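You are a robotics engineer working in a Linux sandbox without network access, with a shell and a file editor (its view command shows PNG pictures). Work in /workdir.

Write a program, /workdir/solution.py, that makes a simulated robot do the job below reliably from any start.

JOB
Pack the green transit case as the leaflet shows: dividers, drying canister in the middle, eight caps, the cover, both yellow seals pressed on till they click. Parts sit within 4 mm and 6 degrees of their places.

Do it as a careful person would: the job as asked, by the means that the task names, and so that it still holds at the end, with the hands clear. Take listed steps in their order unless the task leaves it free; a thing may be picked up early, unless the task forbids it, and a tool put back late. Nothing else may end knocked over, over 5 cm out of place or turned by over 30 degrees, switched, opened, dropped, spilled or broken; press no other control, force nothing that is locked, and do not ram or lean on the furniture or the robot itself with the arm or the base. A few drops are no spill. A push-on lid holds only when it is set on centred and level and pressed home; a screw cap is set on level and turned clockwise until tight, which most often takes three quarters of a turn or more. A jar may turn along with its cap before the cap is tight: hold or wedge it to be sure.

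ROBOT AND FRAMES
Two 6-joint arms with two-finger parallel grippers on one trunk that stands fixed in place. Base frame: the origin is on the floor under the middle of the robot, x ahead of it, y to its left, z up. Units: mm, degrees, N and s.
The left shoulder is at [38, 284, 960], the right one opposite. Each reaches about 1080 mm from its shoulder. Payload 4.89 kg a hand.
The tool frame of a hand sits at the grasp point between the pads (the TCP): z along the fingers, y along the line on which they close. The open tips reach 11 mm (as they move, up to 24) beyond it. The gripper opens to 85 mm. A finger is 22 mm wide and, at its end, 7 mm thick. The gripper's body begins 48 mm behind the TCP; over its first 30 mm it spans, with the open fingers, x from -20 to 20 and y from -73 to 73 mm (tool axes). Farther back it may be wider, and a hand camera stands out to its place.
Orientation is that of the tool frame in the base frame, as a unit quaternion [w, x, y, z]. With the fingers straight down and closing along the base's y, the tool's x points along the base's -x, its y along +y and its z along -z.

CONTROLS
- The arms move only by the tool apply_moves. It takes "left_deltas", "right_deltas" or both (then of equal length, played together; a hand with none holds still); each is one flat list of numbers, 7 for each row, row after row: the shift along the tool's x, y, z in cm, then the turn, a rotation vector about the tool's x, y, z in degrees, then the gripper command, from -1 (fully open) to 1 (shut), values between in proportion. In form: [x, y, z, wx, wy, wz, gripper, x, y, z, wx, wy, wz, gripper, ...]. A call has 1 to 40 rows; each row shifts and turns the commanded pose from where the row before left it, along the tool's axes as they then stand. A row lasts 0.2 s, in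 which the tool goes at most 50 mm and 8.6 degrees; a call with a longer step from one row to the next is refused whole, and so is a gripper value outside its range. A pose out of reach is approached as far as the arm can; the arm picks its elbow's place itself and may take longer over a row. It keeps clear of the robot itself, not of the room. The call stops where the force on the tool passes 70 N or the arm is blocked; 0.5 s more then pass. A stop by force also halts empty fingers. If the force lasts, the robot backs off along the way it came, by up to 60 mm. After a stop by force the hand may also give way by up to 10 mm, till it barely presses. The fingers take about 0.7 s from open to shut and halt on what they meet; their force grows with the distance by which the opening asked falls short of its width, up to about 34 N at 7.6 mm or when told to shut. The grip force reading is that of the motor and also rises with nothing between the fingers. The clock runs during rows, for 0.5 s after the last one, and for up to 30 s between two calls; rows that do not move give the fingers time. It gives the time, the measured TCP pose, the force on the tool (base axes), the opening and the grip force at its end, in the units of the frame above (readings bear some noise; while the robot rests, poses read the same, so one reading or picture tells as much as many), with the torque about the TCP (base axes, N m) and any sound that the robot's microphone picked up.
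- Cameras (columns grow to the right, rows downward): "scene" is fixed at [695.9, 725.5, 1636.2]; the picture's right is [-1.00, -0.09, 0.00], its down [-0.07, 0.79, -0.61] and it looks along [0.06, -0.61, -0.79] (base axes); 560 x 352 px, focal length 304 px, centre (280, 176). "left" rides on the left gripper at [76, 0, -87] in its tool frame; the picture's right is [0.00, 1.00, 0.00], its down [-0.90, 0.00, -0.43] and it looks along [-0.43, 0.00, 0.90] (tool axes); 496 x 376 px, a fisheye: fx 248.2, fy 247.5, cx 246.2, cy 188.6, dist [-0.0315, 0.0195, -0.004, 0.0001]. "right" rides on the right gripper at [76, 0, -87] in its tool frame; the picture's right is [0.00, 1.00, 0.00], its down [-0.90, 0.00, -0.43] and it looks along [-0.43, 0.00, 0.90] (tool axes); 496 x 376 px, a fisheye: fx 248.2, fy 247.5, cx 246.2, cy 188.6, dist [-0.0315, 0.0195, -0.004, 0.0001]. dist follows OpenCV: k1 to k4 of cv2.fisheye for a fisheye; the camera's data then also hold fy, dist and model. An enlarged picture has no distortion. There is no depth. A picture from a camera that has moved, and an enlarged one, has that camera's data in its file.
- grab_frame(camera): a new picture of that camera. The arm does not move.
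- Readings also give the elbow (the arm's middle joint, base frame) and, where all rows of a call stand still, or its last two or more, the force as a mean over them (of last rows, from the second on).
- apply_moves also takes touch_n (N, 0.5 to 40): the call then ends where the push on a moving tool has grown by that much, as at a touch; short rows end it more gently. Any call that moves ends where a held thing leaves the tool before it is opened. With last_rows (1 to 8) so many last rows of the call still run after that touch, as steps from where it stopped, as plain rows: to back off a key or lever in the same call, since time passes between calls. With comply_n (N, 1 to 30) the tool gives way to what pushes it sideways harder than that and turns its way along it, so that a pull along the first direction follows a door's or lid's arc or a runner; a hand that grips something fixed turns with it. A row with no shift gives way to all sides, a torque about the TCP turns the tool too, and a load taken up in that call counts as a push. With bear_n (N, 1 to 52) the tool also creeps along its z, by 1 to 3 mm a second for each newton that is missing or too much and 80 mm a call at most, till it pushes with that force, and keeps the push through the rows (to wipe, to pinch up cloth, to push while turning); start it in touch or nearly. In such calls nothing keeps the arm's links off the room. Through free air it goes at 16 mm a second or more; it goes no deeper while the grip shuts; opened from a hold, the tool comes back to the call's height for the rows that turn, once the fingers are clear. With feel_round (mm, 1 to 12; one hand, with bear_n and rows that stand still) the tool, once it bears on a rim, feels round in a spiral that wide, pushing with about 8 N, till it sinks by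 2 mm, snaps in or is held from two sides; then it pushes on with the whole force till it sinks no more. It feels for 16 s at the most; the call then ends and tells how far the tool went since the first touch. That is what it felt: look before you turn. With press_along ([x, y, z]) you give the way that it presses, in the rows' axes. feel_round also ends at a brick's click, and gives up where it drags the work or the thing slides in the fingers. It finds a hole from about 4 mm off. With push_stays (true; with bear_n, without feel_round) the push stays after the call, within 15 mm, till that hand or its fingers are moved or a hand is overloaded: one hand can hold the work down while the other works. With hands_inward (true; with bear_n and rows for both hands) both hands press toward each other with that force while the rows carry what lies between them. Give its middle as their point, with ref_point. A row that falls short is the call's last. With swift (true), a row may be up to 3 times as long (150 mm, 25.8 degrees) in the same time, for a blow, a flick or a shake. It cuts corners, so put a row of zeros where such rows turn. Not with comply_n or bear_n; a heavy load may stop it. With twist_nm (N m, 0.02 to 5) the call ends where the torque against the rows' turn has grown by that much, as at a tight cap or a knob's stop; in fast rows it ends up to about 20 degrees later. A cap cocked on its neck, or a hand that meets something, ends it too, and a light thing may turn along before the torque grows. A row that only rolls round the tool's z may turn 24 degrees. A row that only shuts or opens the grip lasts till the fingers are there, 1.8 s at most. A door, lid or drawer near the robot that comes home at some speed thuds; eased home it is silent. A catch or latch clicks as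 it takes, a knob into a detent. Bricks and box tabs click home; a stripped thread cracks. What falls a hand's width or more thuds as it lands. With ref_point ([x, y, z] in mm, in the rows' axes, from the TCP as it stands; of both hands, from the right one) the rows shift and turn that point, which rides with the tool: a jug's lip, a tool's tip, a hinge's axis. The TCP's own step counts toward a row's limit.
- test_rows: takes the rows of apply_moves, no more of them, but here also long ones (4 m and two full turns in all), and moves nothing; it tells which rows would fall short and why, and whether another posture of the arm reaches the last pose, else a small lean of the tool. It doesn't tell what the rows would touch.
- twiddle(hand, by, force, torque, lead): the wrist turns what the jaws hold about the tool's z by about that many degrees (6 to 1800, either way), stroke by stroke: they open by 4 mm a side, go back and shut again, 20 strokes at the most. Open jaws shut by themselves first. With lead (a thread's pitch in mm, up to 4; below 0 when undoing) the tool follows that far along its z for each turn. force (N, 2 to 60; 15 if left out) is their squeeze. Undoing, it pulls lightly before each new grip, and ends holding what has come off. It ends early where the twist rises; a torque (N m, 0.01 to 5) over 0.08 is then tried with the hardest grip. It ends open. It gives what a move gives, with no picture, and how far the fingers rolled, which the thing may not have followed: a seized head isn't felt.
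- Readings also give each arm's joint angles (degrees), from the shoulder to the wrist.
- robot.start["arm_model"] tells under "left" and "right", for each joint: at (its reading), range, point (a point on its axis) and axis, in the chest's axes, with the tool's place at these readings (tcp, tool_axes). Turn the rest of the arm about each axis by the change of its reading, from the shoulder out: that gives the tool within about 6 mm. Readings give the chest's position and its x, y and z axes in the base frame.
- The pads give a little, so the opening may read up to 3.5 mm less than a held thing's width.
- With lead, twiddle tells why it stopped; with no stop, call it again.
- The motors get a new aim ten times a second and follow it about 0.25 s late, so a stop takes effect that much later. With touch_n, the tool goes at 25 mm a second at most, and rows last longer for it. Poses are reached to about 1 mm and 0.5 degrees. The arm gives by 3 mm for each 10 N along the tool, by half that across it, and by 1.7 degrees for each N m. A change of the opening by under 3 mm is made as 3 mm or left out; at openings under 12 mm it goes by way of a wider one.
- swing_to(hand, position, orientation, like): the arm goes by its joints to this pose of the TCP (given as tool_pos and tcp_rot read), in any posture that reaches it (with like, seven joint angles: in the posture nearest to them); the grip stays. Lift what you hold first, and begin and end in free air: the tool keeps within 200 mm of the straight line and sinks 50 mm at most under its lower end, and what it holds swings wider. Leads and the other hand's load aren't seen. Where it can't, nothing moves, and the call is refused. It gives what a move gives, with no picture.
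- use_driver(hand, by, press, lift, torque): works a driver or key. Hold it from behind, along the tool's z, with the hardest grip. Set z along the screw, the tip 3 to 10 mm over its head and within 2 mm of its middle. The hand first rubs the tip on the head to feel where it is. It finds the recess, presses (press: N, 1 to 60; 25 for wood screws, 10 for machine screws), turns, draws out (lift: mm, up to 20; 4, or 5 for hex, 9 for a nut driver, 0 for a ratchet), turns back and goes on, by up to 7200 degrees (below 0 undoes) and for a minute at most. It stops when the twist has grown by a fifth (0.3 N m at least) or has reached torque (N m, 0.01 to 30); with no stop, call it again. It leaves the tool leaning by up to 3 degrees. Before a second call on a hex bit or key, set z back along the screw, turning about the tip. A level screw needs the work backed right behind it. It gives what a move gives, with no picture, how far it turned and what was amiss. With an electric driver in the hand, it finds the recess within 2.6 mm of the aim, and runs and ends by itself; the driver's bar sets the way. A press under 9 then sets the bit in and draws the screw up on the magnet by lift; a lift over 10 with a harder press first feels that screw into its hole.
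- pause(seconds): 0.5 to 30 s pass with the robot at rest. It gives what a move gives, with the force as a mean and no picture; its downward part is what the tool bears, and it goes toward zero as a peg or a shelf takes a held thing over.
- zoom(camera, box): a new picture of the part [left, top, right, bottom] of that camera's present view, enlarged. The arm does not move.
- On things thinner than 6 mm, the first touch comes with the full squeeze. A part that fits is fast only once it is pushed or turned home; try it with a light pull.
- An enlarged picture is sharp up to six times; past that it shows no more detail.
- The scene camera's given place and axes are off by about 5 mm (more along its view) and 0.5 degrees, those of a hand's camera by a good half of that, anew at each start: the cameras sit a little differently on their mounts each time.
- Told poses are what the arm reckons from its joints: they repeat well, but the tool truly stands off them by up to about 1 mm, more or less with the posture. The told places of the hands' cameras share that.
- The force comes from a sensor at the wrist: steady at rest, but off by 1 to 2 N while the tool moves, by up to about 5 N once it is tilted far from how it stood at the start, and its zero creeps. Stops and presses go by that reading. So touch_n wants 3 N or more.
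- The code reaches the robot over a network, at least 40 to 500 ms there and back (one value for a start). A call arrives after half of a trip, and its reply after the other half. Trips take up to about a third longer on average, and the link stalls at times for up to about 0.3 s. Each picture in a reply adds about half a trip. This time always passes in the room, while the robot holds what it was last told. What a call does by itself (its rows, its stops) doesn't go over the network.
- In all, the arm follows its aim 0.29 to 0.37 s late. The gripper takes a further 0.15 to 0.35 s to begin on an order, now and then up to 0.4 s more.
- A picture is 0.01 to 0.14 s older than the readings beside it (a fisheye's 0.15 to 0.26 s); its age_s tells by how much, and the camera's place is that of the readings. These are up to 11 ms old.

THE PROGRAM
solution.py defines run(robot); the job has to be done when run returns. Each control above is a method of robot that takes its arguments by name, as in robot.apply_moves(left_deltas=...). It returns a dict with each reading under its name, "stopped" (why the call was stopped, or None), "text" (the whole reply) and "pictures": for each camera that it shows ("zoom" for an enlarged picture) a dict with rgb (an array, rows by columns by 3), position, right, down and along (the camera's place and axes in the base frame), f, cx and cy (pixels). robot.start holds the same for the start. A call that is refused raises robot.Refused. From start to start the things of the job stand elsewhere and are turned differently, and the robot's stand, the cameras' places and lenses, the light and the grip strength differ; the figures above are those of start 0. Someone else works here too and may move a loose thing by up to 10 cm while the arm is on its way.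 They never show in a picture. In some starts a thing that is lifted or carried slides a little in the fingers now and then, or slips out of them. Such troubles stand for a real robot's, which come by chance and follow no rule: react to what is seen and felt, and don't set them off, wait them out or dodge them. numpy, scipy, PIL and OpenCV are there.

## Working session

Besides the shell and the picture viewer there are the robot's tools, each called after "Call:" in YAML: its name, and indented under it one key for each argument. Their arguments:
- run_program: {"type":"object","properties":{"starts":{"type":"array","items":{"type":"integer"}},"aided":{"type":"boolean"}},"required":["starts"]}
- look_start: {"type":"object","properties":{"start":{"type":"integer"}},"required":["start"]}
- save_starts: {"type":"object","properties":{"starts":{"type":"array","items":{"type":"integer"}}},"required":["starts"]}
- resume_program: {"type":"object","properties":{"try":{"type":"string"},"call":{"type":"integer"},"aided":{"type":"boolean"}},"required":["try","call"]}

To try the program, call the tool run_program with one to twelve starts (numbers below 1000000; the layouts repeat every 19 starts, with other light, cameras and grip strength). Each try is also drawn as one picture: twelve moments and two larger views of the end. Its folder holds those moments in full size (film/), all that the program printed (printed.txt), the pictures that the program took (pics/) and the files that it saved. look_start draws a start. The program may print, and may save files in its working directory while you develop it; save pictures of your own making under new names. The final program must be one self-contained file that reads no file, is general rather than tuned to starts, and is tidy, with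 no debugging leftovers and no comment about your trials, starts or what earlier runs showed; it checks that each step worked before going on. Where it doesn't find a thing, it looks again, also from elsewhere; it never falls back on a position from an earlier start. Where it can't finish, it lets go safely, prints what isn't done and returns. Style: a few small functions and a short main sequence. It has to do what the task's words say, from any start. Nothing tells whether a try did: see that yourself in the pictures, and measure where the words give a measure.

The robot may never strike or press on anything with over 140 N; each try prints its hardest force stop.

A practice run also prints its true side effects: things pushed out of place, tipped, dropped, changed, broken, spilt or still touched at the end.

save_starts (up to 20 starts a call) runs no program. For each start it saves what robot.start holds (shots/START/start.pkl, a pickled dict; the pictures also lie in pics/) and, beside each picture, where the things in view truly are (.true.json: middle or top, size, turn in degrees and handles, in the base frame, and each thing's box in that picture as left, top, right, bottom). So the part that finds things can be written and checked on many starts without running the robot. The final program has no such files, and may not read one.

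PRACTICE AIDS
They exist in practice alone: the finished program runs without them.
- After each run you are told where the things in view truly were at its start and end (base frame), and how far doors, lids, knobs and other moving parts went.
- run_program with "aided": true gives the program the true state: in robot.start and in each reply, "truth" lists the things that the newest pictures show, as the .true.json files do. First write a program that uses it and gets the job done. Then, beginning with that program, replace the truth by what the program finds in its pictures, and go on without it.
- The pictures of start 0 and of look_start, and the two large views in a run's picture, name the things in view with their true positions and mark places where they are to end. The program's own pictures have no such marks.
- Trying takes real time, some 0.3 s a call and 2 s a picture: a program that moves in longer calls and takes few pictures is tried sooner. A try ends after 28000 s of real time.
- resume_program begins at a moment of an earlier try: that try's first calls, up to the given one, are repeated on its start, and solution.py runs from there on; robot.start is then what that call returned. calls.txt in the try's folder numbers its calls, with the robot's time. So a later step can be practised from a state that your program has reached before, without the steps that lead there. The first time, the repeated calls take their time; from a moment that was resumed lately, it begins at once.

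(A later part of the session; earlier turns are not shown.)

```bash
cd /workdir/dev && ls && wc -l p1.py p2.py p3.py wrap.py && cat mk.sh && cat p1.py
```

```text
a.png
b.png
base.py
c.png
col.py
drop.py
ed.py
fit.py
lib.py
m.py
mk.sh
mkdrop.sh
mkseal.sh
mont.py
motion.py
mounts.pkl
o1.txt
o2.txt
old
p1.py
p2.py
p3.py
pal.pkl
pal.py
s0_left.png
s0_right.png
s0_scene.png
sc0.png
sc1.png
sc2.png
sol.py
summ.sh
t1.py
t10.py
t11.py
t12.py
t13.py
t14.py
t15.py
t2.py
t20.py
t21.py
t22.py
t23.py
t24.py
t25.py
t26.py
t27.py
t28.py
t29.py
t3.py
t30.py
t31.py
t32.py
t33.py
t34.py
t35.py
t36.py
t37.py
t38.py
t39.py
t4.py
t40.py
t41.py
t5.py
t6.py
t7.py
t8.py
t9.py
tri.py
vis.py
wrap.py
  522 p1.py
  224 p2.py
  375 p3.py
   83 wrap.py
 1204 total
#!/bin/bash
cd /workdir/dev; cat p1.py p2.py p3.py > sol.py
if [ "$1" = final ]; then cp sol.py ../solution.py; else cat sol.py wrap.py > ../solution.py; fi
python3 -c "import sys; sys.path.insert(0,'/workdir'); import solution" && wc -l sol.py
"""Pack the transit case: dividers, drying canister, eight caps, cover and two seals."""
from collections import namedtuple
from contextlib import suppress
from copy import copy
from functools import lru_cache
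from itertools import permutations, product

import cv2
import numpy as np
from scipy.spatial import ConvexHull, KDTree
from scipy.spatial.transform import Rotation

BENCH = 740.0                               # height of the bench top
RACK_TOP = BENCH + 15.5                     # and of the rack in which the dividers stand
CARRY = BENCH + 125                         # hand and load stay above this on their way
AREA = (560, 1100, -640, 540)               # part of the bench that is searched: x from, to, y from, to
UP = np.array([0.0, 0.0, 1.0])
EYE = np.array([76.0, 0.0, -87.0])          # the hand camera in the tool frame
SIGHT = np.array([-0.2, 0.0, 0.98])         # the middle of what it sees past the fingers
GAP = 13.0                                  # how much wider than a part the fingers open
TIP = 24.0                                  # how far the nearly shut fingers reach beyond the tool frame


class Trouble(Exception):
    """A step did not work out as planned."""


# ---------------------------------------------------------------- geometry

def unit(v):
    return v / np.linalg.norm(v, axis=-1, keepdims=True)


def pose(position=(0, 0, 0), turn=(0, 0, 0)):
    """A 4 x 4 pose (or a list of them) from a position and a rotation vector in degrees."""
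    matrix = np.zeros((*np.broadcast(position, turn).shape[:-1], 4, 4)) + np.eye(4)
    matrix[..., :3, :3] = Rotation.from_rotvec(turn, degrees=True).as_matrix()
    matrix[..., :3, 3] = position
    return matrix


def raised(place, height):
    return pose(height * UP) @ place


def moved(place, points):
    return points @ place[:3, :3].T + place[:3, 3]


def apart(a, b):
    return np.linalg.norm(a[:3, 3] - b[:3, 3])


def box(x, y, z):
    return np.array(list(product(x, y, z)), float)


def lathe(*profile):
    """Corners of a round body from (radius, height) pairs."""
    a = np.radians(np.arange(0, 360, 10))
    return np.vstack([np.column_stack([r * np.cos(a), r * np.sin(a), np.full(a.size, z)]) for r, z in profile])


class Solid:
    """A convex piece of one colour."""

    def __init__(self, colour, *corners):
        self.colour, self.corners = colour, np.vstack(corners)
        self.hull = ConvexHull(self.corners)
        self.faces = np.unique(self.hull.equations.round(4), axis=0)

    def distance(self, points):
        return (points @ self.faces[:, :3].T + self.faces[:, 3]).max(-1)

    def entry(self, eye, points):
        """Where the rays from the eye enter the solid: 1 is at the point, inf is a miss."""
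        slope = (points - eye) @ self.faces[:, :3].T
        t = -(self.faces[:, :3] @ eye + self.faces[:, 3] + 0.15) / np.where(slope == 0, 1e-9, slope)
        first, last = np.where(slope < 0, t, 0).max(1), np.where(slope >= 0, t, np.inf).min(1)
        return np.where(first < last, first, np.inf)

    def surface(self, count):
        """Points spread over the surface, with their normals."""
        random = np.random.default_rng(0)
        a, b, c = self.corners[self.hull.simplices].transpose(1, 0, 2)
        area = np.linalg.norm(np.cross(b - a, c - a), axis=1)
        i = np.searchsorted(np.cumsum(area) / area.sum(), (np.arange(count) + 0.5) / count)
        w = random.dirichlet([1, 1, 1], count)
        return w[:, :1] * a[i] + w[:, 1:2] * b[i] + w[:, 2:] * c[i], self.hull.equations[i, :3]

    def edges(self, count):
        """Points spread along the edges, each with a normal between those of the two faces."""
        random = np.random.default_rng(0)
        face, side = np.indices(self.hull.neighbors.shape).reshape(2, -1)
        n, m = self.hull.equations[face, :3], self.hull.equations[self.hull.neighbors[face, side], :3]
        a, b = (self.corners[self.hull.simplices[face, (side + k) % 3]] for k in (1, 2))
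        weight = np.linalg.norm(b - a, axis=1) * np.linalg.norm(n - m, axis=1)
        i = np.searchsorted(np.cumsum(weight) / weight.sum(), (np.arange(count) + 0.5) / count)
        s, t = random.random((2, count, 1))
        return a[i] * s + b[i] * (1 - s), unit(n[i] * t + m[i] * (1 - t))


def fingers(width):
    """Pads, links and palm of the gripper in the tool frame."""
    y, z = width / 2, np.interp(width, [20, 42, 65, 85], [TIP, 22.1, 18, 11])
    pad = [box((-11, 11), (y, y + 7), (z,)), box((-11, 11), (y, y + 13), (z - 38,))]
    link = [box((-14, 14), (y, y + 27), (z - 36,)), box((-20, 20), (min(y, 12), min(y + 52, 73)), (-52, -78))]
    both = [Solid("black", *(c * [1, side, 1] for c in piece)) for piece in (pad, link) for side in (1, -1)]
    return both + [Solid("black", box((-20, 20), (-40, 40), (-48, -78)))]


@lru_cache
def hand_points(width):
    """Points all over the hand, its camera and the wrist, in the tool frame."""
    camera = Solid("black", moved(pose(EYE, (0, -25, 0)), box((-24, 24), (-24, 24), (-30, 3))))
    wrist = Solid("black", lathe((40, -72), (66, -105), (66, -290)))
    return np.vstack([p for s in [*fingers(width), camera, wrist] for p in (s.edges(70)[0], s.surface(40)[0])])


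# ---------------------------------------------------------------- the parts

# A way to grip a part: the tool's pose in its frame, its width there and the opening to ask for.
Hold = namedtuple("Hold", "tool width cost shut", defaults=[0])


class Kind:
    """Shape of a part, standing on its origin, and how it is gripped.

    turns: the turns about its upright axis that leave it the same.
    mouth: how far above its seat the part first meets the case.
    holes: points on it, with their normals, that tell its top from its bottom.
    """

    def __init__(self, name, solids, turns, holds=(), mouth=None, bulk=None, holes=()):
        self.name, self.solids, self.turns, self.holds, self.mouth = name, solids, turns, holds, mouth
        self.bulk, self.holes = bulk or solids, holes
        self.round = len(turns) > 2
        self.corners = np.vstack([s.corners for s in solids])
        self.middle = (self.corners.min(0) + self.corners.max(0)) / 2
        self.colour = max(solids, key=lambda s: s.hull.volume).colour
        self.skin = {colour: self.spread([s for s in solids if s.colour == colour], Solid.surface, 90, 1)
                     for colour in dict.fromkeys(s.colour for s in solids)}
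        self.halo = self.spread(solids, Solid.edges, 400, 6)

    def spread(self, solids, sampler, count, gap):
        """Points with normals on those solids that lie clear of the rest of the part."""
        total = sum(s.hull.area for s in solids)
        points, normals = map(np.vstack, zip(*(sampler(s, int(count * s.hull.area / total) + 8) for s in solids)))
        keep = np.min([s.distance(points + gap * normals) for s in self.solids], axis=0) > 0.6 * gap
        order = np.random.default_rng(0).permutation(np.flatnonzero(keep))
        return (points + (gap - 1) * normals)[order], normals[order]


def pinch(width, point, tilt, cost, beyond=0):
    """A hold with the fingertips at (or beyond) the point, the hand tilted about the line on which it closes."""
    return Hold(pose(point, (0, 180 - tilt, 0)) @ pose((beyond - TIP) * UP), width, cost)


def from_above(width, depth):
    """Holds in which the fingertips reach down to that height."""
    tilts = np.array([0, 8, -8, 15, -15, 22, -22, 29, -29, 35, -35, 42, -42, -50, -58])
    return [pinch(width, (11 * np.cos(a) * t / 60, 0, depth + 11 * abs(np.sin(a))), t, abs(t) / 8)
            for t, a in zip(tilts, np.radians(tilts))]


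def from_the_side(width, heights, tilts=(90, 68)):
    """Holds for a round part that lies on its side."""
    return [pinch(width, z * UP, side * tilt, 8 + abs(tilt - 90) / 25, min(width / 4, 7))
            for z in heights for tilt in tilts for side in (1, -1)]


def by_the_edges():
    """Light holds on both long edges of a divider that lies flat, at one of its ends."""
    return [Hold(pose((x, 0, 23), (-90, 0, 0)) @ pose(turn=a * UP) @ pinch(46, (0, 0, 0), 0, 0, 2).tool, 46, cost, 42)
            for x, cost in ((-57, 0), (57, 0), (-65, 4), (65, 4)) for a in (0, 180)]


def divider(name, colour, slotted, plain):
    """A divider whose slotted and plain edges are at these heights."""
    inward = np.sign(plain - slotted)
    shape = box((-65.5, 65.5), (-1.5, 1.5), (plain, slotted + 2.5 * inward)), box((-63.5, 63.5), (-1.5, 1.5), (slotted,))
    holes = [(p, p * [0, 1, 0]) for p in box((-22.5, 22.5), (-0.1, 0.1), slotted + inward * np.array([6, 11, 16]))]
    return Kind(name, [Solid(colour, *shape)], HALF_TURNS, from_above(3, 24), 48, holes=holes)


HALF_TURNS, ANY_TURN, ALL_ROUND = (0, 180), range(0, 360, 15), (90, 68, 112, 135)
LUGS = [Solid("green", box((69 * s, 104.5 * s), (-13.9, 13.9), (49.9, 53.8))) for s in (1, -1)]
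WALLS = [Solid("green", moved(pose(turn=a * UP), box((66.5, 70.5), (-70.5, 70.5), (0, 54)))) for a in (0, 90, 180, 270)]
FLOOR = Solid("green", box((-70, 70), (-70, 70), (0, 5)))
PINS = [Solid("white", lathe((3, 52), (3, 71)) + [93 * s, 0, 0]) for s in (1, -1)]
CASE = Kind("case", [Solid("green", box((-69.9, 69.9), (-69.9, 69.9), (1.5, 53.8))), *LUGS], HALF_TURNS,
            bulk=[FLOOR, *WALLS, *LUGS, *PINS])
COVER = Kind("cover", [Solid("green", box((-70.1, 70.1), (-70.1, 70.1), (0, 36.1))),
                       Solid("black", box((-34.6, 34.6), (-7.8, 7.8), (36.1, 58.8))),
                       *(Solid("green", box((69 * s, 104.7 * s), (-14.1, 14.1), (0, 2.6))) for s in (1, -1))],
             HALF_TURNS, from_above(16, 40), 17)
CLOSED = Kind("closed case", [Solid("green", box((-70, 70), (-70, 70), (1.5, 90.1))),
                              Solid("black", box((-34.6, 34.6), (-7.8, 7.8), (90.1, 112.8))),
                              *(Solid("green", box((69 * s, 104.6 * s), (-14, 14), (49.9, 56.6))) for s in (1, -1))],
              HALF_TURNS)
BROWN, WHITE = divider("brown divider", "orange", 46, 0), divider("white divider", "white", 0, 46)
CANISTER = Kind("canister", [Solid("white", lathe((18, 0), (18, 15))), Solid("orange", lathe((18, 15), (18, 37))),
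                             Solid("white", lathe((18, 37), (18, 52))), Solid("orange", lathe((18, 52), (18, 57.5))),
                             Solid("orange", lathe((8.6, 57.5), (8.6, 74), (7.6, 75.5)))],
                ANY_TURN, from_above(17.5, 60) + from_the_side(36, (30, 12, 46), ALL_ROUND) + from_the_side(17.5, (73,)), 48)
CAP = Kind("cap", [Solid("green", lathe((17.3, 0), (18, 0.7), (18, 35))), Solid("white", lathe((18.3, 35), (18.3, 42.5))),
                   Solid("green", lathe((18, 42.5), (18, 48), (17.1, 53.5), (13.9, 59), (10, 61.8))),
                   Solid("white", lathe((7.1, 61.8), (7.1, 76.5), (6.2, 77.5)))],
           ANY_TURN, from_above(14.5, 63.5) + from_the_side(36, (28, 12, 42), ALL_ROUND) + from_the_side(14.5, (74,)), 48)
SEAL = Kind("seal", [Solid("yellow", lathe((8.2, 0), (8.2, 16), (6.3, 18)))], ANY_TURN,
            from_above(16.5, 4) + [pinch(16.5, 9 * UP, tilt, 8, -1) for tilt in (45, -45, 135, -135)]
            + from_the_side(16.5, (9,)), 13, holes=[(0 * UP, -UP)])
SLOTS = [(kind, pose((0, y, 4))) for kind, y in ((BROWN, -67.5), (BROWN, -22.5), (WHITE, 22.5), (WHITE, 67.5))]
RACK = Kind("rack", [Solid("white", box((-56, 56), (-80, 80), (0, 36)))], HALF_TURNS,
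            bulk=[Solid("white", box((-50, 50), (-84.5, 84.5), (0, RACK_TOP - BENCH)))])
FULL_RACK = Kind("rack", RACK.bulk + [Solid(kind.colour, moved(slot, kind.corners)) for kind, slot in SLOTS], (0,))

# The leaflet's steps: which part goes where, in the frame of the case (x runs along its lugs).
LEAFLET = ([(BROWN, pose((0, y, 6))) for y in (22.5, -22.5)]
           + [(WHITE, pose((x, 0, 6), 90 * UP)) for x in (22.5, -22.5)]
           + [(CANISTER, pose((0, 0, 6)))]
           + [(CAP, pose((x, y, 6))) for x, y in product((45, 0, -45), repeat=2) if x or y]
           + [(COVER, pose((0, 0, 54)))]
           + [(SEAL, pose((x, 0, 58))) for x in (93, -93)])


class Thing:
    def __init__(self, kind, place):
        self.kind, self.place = kind, place

    def distance(self, points, filled=False):
        local = moved(np.linalg.inv(self.place), points)
        return np.min([s.distance(local) for s in (self.kind.solids if filled else self.kind.bulk)], axis=0)

    def middle(self):
        return moved(self.place, self.kind.middle)

    def corners(self):
        return moved(self.place, self.kind.corners)

    def levelled(self):
        """A fallen divider laid quite flat, as low as its lowest corner."""
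        along, normal = unit(self.place[:3, 0] * [1, 1, 0]), np.copysign(1, self.place[2, 1]) * UP
        place = pose((*self.middle()[:2], self.corners()[:, 2].min() + 1.5))
        place[:3, :3] = np.column_stack([along, normal, np.cross(along, normal)])
        return Thing(self.kind, place @ pose(-self.kind.middle))


# ---------------------------------------------------------------- seeing

# Shades of each colour against that of the bench: log(red / green), log(blue / green), brightness.
PALETTE = {"bench": [(0, 0, 1.0), (0, 0, 0.55)],
           "green": [(0.1, -0.42, 0.7), (0.08, -0.55, 0.33), (0.07, -0.3, 0.3), (0.12, -0.35, 0.52), (0.02, -0.2, 0.24)],
           "white": [(0.19, -0.18, 1.35), (0.19, -0.18, 0.8)],
           "black": [(0.18, -0.13, 0.33), (0.18, -0.13, 0.15)],
           "orange": [(0.62, -0.72, 1.1), (0.8, -0.75, 0.55), (0.95, -0.9, 0.3), (0.45, -0.5, 1.0), (0.48, -0.55, 0.5)],
           "yellow": [(0.35, -1.05, 1.4), (0.35, -1.3, 0.9), (0.33, -1.25, 0.45), (0.3, -0.8, 0.6)]}


def colour_maps(rgb):
    """For each colour of the palette, how likely each pixel is to have it."""
    red, green, blue = np.log(rgb).transpose(2, 0, 1)
    cost = np.array([np.min([((red - green - r) / 0.06) ** 2 + ((blue - green - b) / 0.08) ** 2
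                             + ((green - np.log(g)) / 0.25) ** 2 for r, b, g in shades], axis=0)
                     for shades in PALETTE.values()], np.float32)
    chance = np.exp(-0.5 * (cost - cost.min(0)))
    return dict(zip(PALETTE, chance / chance.sum(0)))


def sample(image, pixels):
    flat = pixels.reshape(-1, 2).astype(np.float32)
    grid = np.resize(flat, (len(flat) // 2000 + 1, 2000, 2))
    values = cv2.remap(image, grid, None, cv2.INTER_LINEAR).reshape(-1, *image.shape[2:])
    return values[:len(flat)].reshape(pixels.shape[:-1] + image.shape[2:])


class View:
    """A picture of a hand camera, with its colours sorted and the hand itself masked out."""

    def __init__(self, picture, arm):
        self.lens, self.arm = picture, arm
        axes = np.column_stack([picture[k] for k in ("right", "down", "along")])
        self.told = pose(picture["position"], Rotation.from_matrix(axes).as_rotvec(degrees=True))
        rgb = picture["rgb"].astype(np.float32) + 4
        self.clear = np.zeros(rgb.shape[:2], np.uint8)
        cv2.circle(self.clear, (int(picture["cx"]), int(picture["cy"])), 246, 1, -1)
        self.clear[:4] = self.clear[:, :4] = self.clear[:, -4:] = 0
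        self.clear = self.without(fingers(arm.width), arm.tool).clear
        ground = self.pixels(box(range(*AREA[:2], 8), range(*AREA[2:], 8), (BENCH,)))
        shades = sample(rgb, ground)[sample(self.clear, ground) > 0]
        blue = np.log(shades[:, 2] / shades[:, 0])
        shade = np.median(shades[blue > np.percentile(blue, 85) - 0.12], axis=0)
        if arm.bench_shade is None or np.ptp(np.log(shade / arm.bench_shade)) < 0.05:
            arm.bench_shade = shade
        self.rgb = rgb / arm.bench_shade
        self.colours = colour_maps(self.rgb)

    def camera(self):
        return self.told @ self.arm.mount

    def pixels(self, points, camera=None):
        camera = self.camera() if camera is None else camera
        x, y, z = np.moveaxis((points - camera[:3, 3]) @ camera[:3, :3], -1, 0)
        radius = np.hypot(x, y) + 1e-9
        angle = np.arctan2(radius, z)
        scale = angle * np.polyval([*self.lens["dist"][::-1], 1], np.minimum(angle, 1.3) ** 2) / radius
        return np.stack([self.lens["f"] * scale * x + self.lens["cx"] - 0.5,
                         self.lens["fy"] * scale * y + self.lens["cy"] - 0.5], axis=-1)

    def shows(self, colour, points):
        return sample(self.clear * self.colours[colour], self.pixels(points))

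    def without(self, solids, place, margin=4):
        """The view less the pixels that these solids cover."""
        view, covered = copy(self), np.zeros_like(self.clear)
        for solid in solids:
            pixels = self.pixels(moved(place, solid.corners))
            cv2.fillConvexPoly(covered, cv2.convexHull(pixels.round().astype(np.int32)), 1)
        view.clear = self.clear * (1 - cv2.dilate(covered, np.ones((2 * margin + 1,) * 2, np.uint8)))
        return view


def share(views, colours, points):
    """In what share of the pictures each point shows one of the colours."""
    seen = sum(sample(v.clear, v.pixels(points)) for v in views)
    return sum(v.shows(c, points) for v in views for c in colours) / np.maximum(seen, 1)


def likeness(kind, places, views, care=1.0):
    """How well the part explains the pictures at each of the places (0 to 1)."""
    if len(places) > 4000:
        return np.concatenate([likeness(kind, half, views, care) for half in np.array_split(places, 2)])
    groups = [(*pair, colour, False) for colour, pair in kind.skin.items()] + [(*kind.halo, kind.colour, True)]
    turns, shifts = places[:, :3, :3].swapaxes(1, 2), places[:, None, :3, 3]
    score = np.ones(len(places))
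    for points, normals, colour, outside in groups:
        some = slice(0, int(len(points) * care) + 8)
        points, normals = points[some] @ turns + shifts, normals[some] @ turns
        hits, seen = 0, 4.0 * care
        for view in views:
            facing = (normals @ unit(view.camera()[:3, 3] - shifts[:, 0] - kind.middle @ turns)[..., None])[..., 0]
            pixels = view.pixels(points)
            weight = sample(view.clear, pixels) * (abs(facing) < 0.15 if outside else np.maximum(facing, 0))
            match = sample(view.colours[colour], pixels)
            hits, seen = hits + (weight * (1 - match if outside else match)).sum(1), seen + weight.sum(1)
        score *= hits / seen
    return score ** (1 / len(groups))


def outline(kind, place, view, reach, others):
    """Points on the part's edges that are neither hidden nor seen against their own colour: each with the
    pixel where the picture has that edge, the edge's normal there and whether it was found."""
    camera = np.linalg.inv(place) @ view.camera()
    around = [(s, np.linalg.inv(t.place) @ place) for t in others for s in t.kind.bulk]
    rows = [np.zeros((0, 8))]
    for solid in kind.solids:
        local = moved(np.linalg.inv(camera), solid.corners)
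        if local[:, 2].min() < 5:
            continue
        ring = solid.corners[ConvexHull(local[:, :2] / local[:, 2:]).vertices]
        ring = np.vstack([ring, ring[:1]])
        run = np.r_[0, np.cumsum(np.linalg.norm(np.diff(view.pixels(ring, camera), axis=0), axis=1))]
        at = np.arange(0, run[-1], 2.0)
        points = np.array([[np.interp(at + d, run, c, period=run[-1]) for c in ring.T] for d in (-1.5, 0, 1.5)])
        before, pixels, after = view.pixels(points.transpose(0, 2, 1), camera)
        points = points[1].T
        keep = (sample(view.clear, pixels) > 0) & (np.linalg.norm(before + after - 2 * pixels, axis=1) < 0.6)
        if rest := around + [(s, np.eye(4)) for s in kind.solids if s is not solid]:
            entries = np.array([s.entry(moved(frame, camera[:3, 3]), moved(frame, points)) for s, frame in rest])
            alike = np.array([s.colour == solid.colour for s, _ in rest])[entries.argmin(0)]
            keep &= entries.min(0) > np.where(alike, 1e9, 1)
        normals = unit(after - before) @ [[0, -1], [1, 0]]
        rows.append(np.column_stack([points[keep], *find_edge(view, solid.colour, pixels[keep], normals[keep], reach)]))
    return np.vstack(rows)


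def find_edge(view, colour, pixels, normals, reach):
    """Search along each normal for the step at which the colour ends."""
    s = np.arange(-reach - 2, reach + 2.1, 0.5)
    line = pixels[:, None] + s[:, None] * normals[:, None]
    rgb, own = sample(view.rgb, line), sample(view.colours[colour], line)
    step = np.linalg.norm(rgb[:, 2:] - rgb[:, :-2], axis=2)
    left, middle, right = step[:, 2:-4], step[:, 3:-3], step[:, 4:-2]
    ends = own[:, :-8] * (1 - own[:, 8:])
    score = (middle >= np.maximum(left, right)) * (ends > 0.3) * ends * np.sqrt(middle) / (1 + (s[4:-4] / reach) ** 2)
    best = np.arange(len(pixels)), score.argmax(1)
    offset = (s[4:-4] + 0.25 * (right - left) / (2 * middle - left - right + 1e-9).clip(1e-9))[best]
    return pixels + offset.clip(-reach, reach)[:, None] * normals, normals, score[best] > 0.08


def fit(kind, place, views, slack, reaches=(8, 4, 2, 2), pivot=None, others=(), calibrate=None):
    """Lay the part's edges onto those in the pictures. Gives its place and the share of edges that agree.

    slack: how far it may shift (mm) and turn (degrees) along the axes of the pivot.
    others: things that may hide it or stand behind it.
    calibrate: an arm whose camera mount is worked out along with the place.
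    """
    pivot = place if pivot is None else pivot
    slack = np.r_[slack, [3, 3, 3, 0.35, 0.35, 0.35] if calibrate else np.zeros(6)]
    scales = np.diag(slack)[slack > 0]
    others = [t for t in others if apart(t.place, place) < 200]
    zooms = [150 / np.clip(Thing(kind, place).distance(v.camera()[:3, 3]), 50, 150) for v in views]

    def solution(u):
        change = u @ scales
        return pivot @ pose(change[:3], change[3:6]) @ np.linalg.inv(pivot) @ place, pose(change[6:9], change[9:])

    def misfit(u):
        where, mount = solution(u)
        cameras = [v.told @ mount if calibrate else v.camera() for v in views]
        return np.concatenate([((v.pixels(moved(where, e[:, :3]), c) - e[:, 3:5]) * e[:, 5:7]).sum(1) / zoom
                               for v, c, e, zoom in zip(views, cameras, edges, zooms)])

    u = np.zeros(len(scales))
    for reach in reaches:
        edges = [outline(kind, solution(u)[0], v, round(reach * zoom), others) for v, zoom in zip(views, zooms)]
        total = sum(map(len, edges))
        edges = [e[e[:, 7] > 0] for e in edges]
        for _ in range(4):
            r = misfit(u)
            jacobian = np.array([(misfit(u + 1e-3 * d) - r) / 1e-3 for d in np.eye(len(u))])
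            weighted = jacobian / (1 + (4 * r / reach) ** 2)
            u = u - np.linalg.solve(weighted @ jacobian.T + np.eye(len(u)), weighted @ r + u)
        if calibrate:
            calibrate.mount = solution(u)[1]
    return solution(u)[0], (abs(misfit(u)) < 1.2).sum() / (total + 5)


def best_apart(kind, places, scores, most):
    """The best of the places, leaving out those that lie close to a better one."""
    best = []
    for place in places[np.argsort(-scores)[:(scores > 0.3).sum()]]:
        if len(best) < most and all(np.linalg.norm(moved(place, kind.middle) - moved(p, kind.middle)) > 20 for p in best):
            best.append(place)
    return best


def standing(kind, views, known, most):
    """The likeliest places at which the part stands on the bench or in the tray, away from the known things."""
    step = 4 if kind.round else 8
    grid = box(range(*AREA[:2], step), range(*AREA[2:], step), (BENCH,))
    grid = grid[share(views, kind.skin if kind.round else list(PALETTE)[1:], grid + kind.middle) > 0.5]
    for thing in known:
        grid = grid[thing.distance(grid + 10 * UP, filled=True) > 4]
    rests = [pose(z * UP) for z in (0, 6)] if kind.round else [pose(turn=a * UP) for a in range(0, 180, 6)]
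    places = np.vstack([pose(grid) @ rest for rest in rests[:1 if kind is SEAL else None]])
    places = places[np.argsort(-likeness(kind, places, views, 0.15))[:1500]]
    return best_apart(kind, places, likeness(kind, places, views), most)


def best_fits(kind, places, views, count=1):
    """Fit the standing part at each of the places and keep those that agree with the pictures, the best first."""
    fits = [fit(kind, place, views, [5, 5, 0, 0, 0, 4], (8, 5, 3, 2)) for place in places]
    found = []
    for place, quality in sorted(fits, key=lambda f: -f[1]):
        if quality > 0.3 and all(apart(place, t.place) > kind.corners[:, 1].max() * 1.8 for t in found):
            found.append(Thing(kind, place))
    return found[:count]


def find(kind, views, known, count=1):
    return best_fits(kind, standing(kind, views, known, 2 * count + 2), views, count)


def climb(kind, places, views, spreads):
    """Shift and turn each place at random, by less and less, keeping what explains the pictures better."""
    random, pivot = np.random.default_rng(0), pose(kind.middle)
    for spread in spreads:
        shifts, turns = (random.normal(size=(2, len(places), 30, 3)) * np.linspace(0, spread, 30)[:, None]).reshape(2, -1, 3)
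        trials = places[:, None] @ pivot @ pose(shifts, 2 * turns).reshape(-1, 30, 4, 4) @ np.linalg.inv(pivot)
        trials[..., 2, 3] += np.maximum(BENCH - trials[..., 2, 3] - (trials[..., 2, :3] @ kind.corners.T).min(-1), 0)
        scores = likeness(kind, trials.reshape(-1, 4, 4), views, 0.4).reshape(len(places), -1)
        places = trials[np.arange(len(places)), scores.argmax(1)]
    return places, scores.max(1)


def fallen(kind, views, earlier, known, most):
    """The likeliest places of a part that may lie in any way, where its colour has turned up since the earlier pictures."""
    spots = box(range(*AREA[:2], 6), range(*AREA[2:], 6), BENCH + np.arange(3, 100, 12))
    spots = spots[share(views, [kind.colour], spots) > 0.6]
    spots = spots[share(earlier, [kind.colour], spots) < 0.4]
    for thing in known:
        spots = spots[thing.distance(spots) > 4]
    if not len(spots):
        return []
    crowd = KDTree(spots).query_ball_point(spots, 25, return_length=True)
    spots = spots[crowd > crowd.max() / 4]
    random, count = np.random.default_rng(0), 40000
    rolls = np.where(random.random(count) < 0.5, random.choice([0, 90, 180], count), random.uniform(0, 180, count))
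    angles = np.column_stack([rolls, random.normal(0, 8, count), random.uniform(0, 360, count)])
    places = (pose(random.choice(spots, count), Rotation.from_euler("xyz", angles, degrees=True).as_rotvec(degrees=True))
              @ pose(-random.choice(kind.skin[kind.colour][0], count)))
    places = places[np.argsort(-likeness(kind, places, views, 0.15))[:100]]
    places, scores = climb(kind, places, views, (12, 12, 8, 8, 5, 5, 3))
    return best_apart(kind, places, scores * (likeness(kind, places, earlier) < 0.8 * scores), most)


def resting(kind, place):
    """The part standing, and lying in every direction, with its middle where it is in that place."""
    turns = [pose(), *(pose(turn=a * UP) @ pose(turn=(0, 90, 0)) for a in range(0, 180, 30))]
    return [pose(moved(place, kind.middle)) @ turn @ pose(-kind.middle) for turn in turns]


def sightings(kind, places, views, known):
    """Fit the part, free to lie in any way, at each of the places: (place, quality), the best first."""
    fits = [fit(kind, place, views, [4, 4, 4, 6, 6, 6], (8, 5, 3, 2, 2), others=known) for place in places]
    new = [f for f in fits if all(t.distance(moved(f[0], kind.middle)) > (3 if t.kind is kind else -1) for t in known)]
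    return sorted(new, key=lambda f: -f[1])


def right_way_up(kind, place, views):
    """Of the place and its upside-down twin, the one in which the part's holes stand out in the pictures."""
    def openness(place):
        total = 0
        for (point, normal), view in product(kind.holes, views):
            pixels = view.pixels(moved(place, point + box((0, -6, 6), (0,), (0,))))
            hole, *sides = np.log(sample(view.rgb, pixels) + 0.01)
            facing = max(unit(view.camera()[:3, 3] - place[:3, 3]) @ place[:3, :3] @ unit(normal), 0)
            total += facing ** 2 * sample(view.clear, pixels).min() * (np.linalg.norm(hole - np.mean(sides, axis=0)) - 0.25)
        return total

    return max(place, place @ pose(2 * kind.middle, (180, 0, 0)), key=openness)
```

```bash
cd /workdir/dev && cat p2.py
```

```text
# ---------------------------------------------------------------- moving

class Arm:
    def __init__(self, robot, side):
        self.robot, self.side = robot, side
        self.inward = 1 if side == "right" else -1
        self.base = np.add(robot.start["chest position"], robot.start["arm_model"][side]["point"][0])
        self.mount = np.eye(4)              # where the camera truly sits, seen from its told place
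        self.bench_shade = None             # the colour of the bench as that camera shows it
        self.opening = 85
        self.load = None                    # the part in the hand, placed in the tool frame
        self.hold = self.origin = None      # how it is held and where it was taken from
        self.clicks = 0
        self.read(robot.start)

    def read(self, reply):
        w, x, y, z = reply[self.side + "_tcp_rot"]
        self.tool = pose(reply[self.side + "_tool_pos"], Rotation.from_quat([x, y, z, w]).as_rotvec(degrees=True))
        self.width, self.reply = reply[self.side + "_width"], reply
        if self.load and (not self.grips(self.hold) or f"({self.side} hand): the held thing left" in reply["text"]):
            kind, self.load = self.load.kind, None
            raise Trouble(f"the {kind.name} has slipped out of the hand")

    def grips(self, hold):
        return self.width > (hold.width + hold.shut) / 2

    def held(self):
        return Thing(self.load.kind, self.tool @ self.load.place)

    def body(self):
        """Points on the hand and the forearm."""
        forearm = np.linspace(moved(self.tool, -242 * UP), self.reply[self.side + "_elbow"], 8)
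        return np.vstack([moved(self.tool, hand_points(0)[::4]), *(forearm + c for c in box(*[(-40, 40)] * 3))])

    def wrist(self, position, along):
        """The reach that is left at this pose, and the tool's x axis with the last joint at zero."""
        w = position - 242 * along - self.base
        pan = np.arctan2(w[1], w[0]) - self.inward * np.arcsin(134 / max(np.hypot(w[0], w[1]), 135))
        normal = np.array([-np.sin(pan), np.cos(pan), 0])
        link = unit(np.cross(along, normal))
        w = w - 100 * link
        return 817 - np.linalg.norm(w - normal * (w @ normal)), -link

    def spare(self, tool):
        return self.wrist(tool[:3, 3], tool[:3, 2])[0]

    def roll(self, tool):
        zero = self.wrist(tool[:3, 3], tool[:3, 2])[1]
        return np.degrees(np.arctan2(np.cross(zero, tool[:3, 0]) @ tool[:3, 2], zero @ tool[:3, 0]))

    def pointing(self, position, along, roll):
        x = Rotation.from_rotvec(along * roll, degrees=True).apply(self.wrist(position, along)[1])
        tool = pose(position)
        tool[:3, :3] = np.column_stack([x, np.cross(along, x), along])
        return tool

    def viewing(self, point, distance, roll=0, tilt=0, swing=0):
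        """A pose from which the camera sees the point, the hand tilted away from the shoulder."""
        heading = np.degrees(np.arctan2(*(point - self.base)[1::-1])) + swing
        along = (pose(turn=heading * UP) @ pose(turn=(0, 180 - tilt, 0)))[:3, 2]
        tool = pose(point)
        for _ in range(6):
            tool = self.pointing(point - tool[:3, :3] @ (EYE + distance * SIGHT), along, roll)
        return self.aloft(tool)

    def aloft(self, tool):
        """The pose, lifted clear of the things on the bench and drawn within reach."""
        points = np.vstack([hand_points(self.opening), *([self.load.corners()] if self.load else [])])
        tool = raised(tool, max(CARRY - moved(tool, points)[:, 2].min(), 0))
        while self.spare(tool) < 6:
            tool = pose(3 * unit((self.base - tool[:3, 3]) * [1, 1, 0])) @ tool
        return tool

    def line(self, start, goal):
        """Poses that lead to the goal in steps that fit into a row, the last joint keeping within its range."""
        ends = np.array([np.r_[t[:3, 3], t[:3, 2], self.roll(t)] for t in (start, goal)])
        for count in range(int(apart(start, goal) / 45) + 1, 200):
            way = [self.pointing(p[:3], unit(p[3:6]), p[6]) for p in np.linspace(*ends, count + 1)]
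            if np.linalg.norm(steps(way)[:, 3:], axis=1).max() < 8.4:
                return way[1:]

    def go(self, *goals, **options):
        """Move through the poses. Tells whether the arm got to the last one."""
        way = [self.tool]
        for goal in goals:
            way += self.line(way[-1], goal)
        way += way[-1:] * 2
        for first in range(0, len(way) - 1, 40):
            stretch = way[first:first + 41]
            if not self.play(steps(stretch), **options) or apart(self.tool, stretch[-1]) > 15:
                return False
        return True

    def play(self, rows, **options):
        rows = np.column_stack([rows, np.full(len(rows), 1 - self.opening / 42.5)])
        try:
            self.read(self.robot.apply_moves(**{self.side + "_deltas": rows.ravel().tolist()}, **options))
        except self.robot.Refused as refusal:
            raise Trouble(f"a move was refused: {refusal}") from refusal
        self.clicks += "snap" in self.reply["text"]
        return not self.reply["stopped"]

    def hindered(self, goal):
        """Whether the other arm is in the way of a straight move to the goal."""
        return "other arm" in self.robot.test_rows(**{self.side + "_deltas": [*steps([self.tool, goal])[0], 0]})["text"]

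    def grip(self, opening):
        self.opening = opening
        self.play(np.zeros((1, 6)))

    def travel(self, goal):
        """Go up, across and down to the goal."""
        start = self.aloft(self.tool)
        if not self.go(start, *map(self.aloft, self.line(start, goal)), goal):
            raise Trouble(f"the {self.side} arm was stopped on its way")

    def lower(self, goal, mouth=0):
        """Go down to the goal or to a touch, slowly at the mouth and at the end. Gives the height that is left."""
        heights = np.arange(mouth + 10, -2, -1.2)
        slow = (abs(heights - mouth) < 6) | (heights < 4) | (np.arange(len(heights)) % 3 == 0)
        self.go(*(raised(goal, h) for h in heights[slow]), touch_n=4)
        return self.tool[2, 3] - goal[2, 3]

    def push(self, goal, force, **options):
        """Bear straight down with that force. Gives the height that is left above the goal."""
        self.play(np.zeros((15, 6)), bear_n=force, press_along=(-self.tool[2, :3]).tolist(), **options)
        return self.tool[2, 3] - goal[2, 3]

    def release(self):
        self.load = None
        self.grip(self.hold.width + GAP)
        self.travel(self.aloft(self.tool))

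    def set_down(self, place):
        """Set the part in the hand down at that place on the bench."""
        goal = place @ np.linalg.inv(self.load.place)
        self.travel(self.aloft(goal))
        self.lower(raised(goal, -3), 10)
        self.release()

    def shove(self, start, end):
        """Push something along with the shut fingertips."""
        self.opening = 0
        self.travel(self.aloft(start))
        if self.go(raised(start, 30)) and self.go(start, touch_n=5):
            self.go(end, touch_n=8)
        self.travel(self.aloft(self.tool))

    def offering(self):
        """Where this hand holds out a divider, its top edge toward the other hand."""
        return pose((640, 0, 950), (-45 * self.inward, 0, 0))

    def park(self):
        rest = self.pointing(np.array([500.0, -480 * self.inward, 1050]), -UP, 0)
        if apart(rest, self.tool) > 20:
            self.travel(rest)

    def look(self, *where, **how):
        """Take a picture, from a new viewing pose if one is given."""
        if where:
            self.opening = self.hold.shut if self.load else 85
            self.travel(self.viewing(*where, **how))
        return View(self.robot.grab_frame(camera=self.side)["pictures"][self.side], self)

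    def look_round(self, point, low=False):
        """Close pictures of the point from four sides and, as far as the arm gets there, from low down."""
        views = [self.look(point, 240, roll, 22) for roll in (-100, -10, 80, 165)]
        for swing in (-60, 0, 60) if low else ():
            with suppress(Trouble):
                views.append(self.look(point, 200, 0, 42, swing))
        self.park()
        return views


def steps(way):
    """Shifts (cm) and turns (degrees) from each pose to the next, in its own frame."""
    changes = np.linalg.inv(way[:-1]) @ way[1:]
    return np.hstack([changes[:, :3, 3] / 10, Rotation.from_matrix(changes[:, :3, :3]).as_rotvec(degrees=True)])


# ---------------------------------------------------------------- choosing a grasp

def awkwardness(arm, tool, opening, things, views=()):
    """How much speaks against this pose of the hand: infinite if it is out of reach or touches something."""
    if tool[2, 2] > -0.45:
        return np.inf
    spare, roll = min(arm.spare(tool), arm.spare(raised(tool, 70))), abs(arm.roll(tool))
    if spare < 8 or roll > 168:
        return np.inf
    points, margins = moved(tool, hand_points(opening)), 3 + 0.1 * (TIP - hand_points(opening)[:, 2])
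    low = points[:, 2] < BENCH + 135
    points, margins = points[low], margins[low]
    room = np.min([(points[:, 2] - BENCH + 1.5) / margins, *(t.distance(points) / margins for t in things)], initial=2)
    if room < 0.7:
        return np.inf
    free = np.max([points[:, 0] < AREA[0] + 30, *(v.shows("bench", points) for v in views)], axis=0)
    doubt = ((1 - free) * (BENCH + 135 - points[:, 2])).sum() / 1000 if views else 0
    leaning_in = max(-arm.inward * tool[1, 2] - 0.15, 0)
    return max(40 - spare, 0) / 8 + roll / 150 + 5 * (2 - room) + 15 * leaning_in + doubt


def easiest(arm, thing, hold, things, views=()):
    """Of the turns that leave the part the same, the one that suits the hand best: (cost, turned place)."""
    near = [t for t in things if apart(t.place, thing.place) < 260]
    places = [thing.place @ pose(turn=a * UP) for a in thing.kind.turns]
    return min(((awkwardness(arm, p @ hold.tool, hold.width + GAP, near, views), p) for p in places), key=lambda c: c[0])


Plan = namedtuple("Plan", "cost arm hold source goal")


def plan(arms, thing, target, things, views, holds=None):
    """The best way for one hand to take the part to the target; its cost is infinite if there is none."""
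    best = Plan(np.inf, None, None, None, None)
    for hold, arm in product(holds or thing.kind.holds, arms):
        cost, source = easiest(arm, thing, hold, things, views) if hold.cost < best.cost else (np.inf, None)
        if cost + hold.cost < best.cost:
            more, goal = easiest(arm, target, hold, things)
            crossing = max(arm.inward * source[1, 3], 0) / 150
            twist = abs(arm.roll(source @ hold.tool) - arm.roll(goal @ hold.tool)) * hold.cost / 375
            best = min(best, Plan(cost + more + crossing + twist + hold.cost, arm, hold, source, goal), key=lambda p: p.cost)
    return best
```

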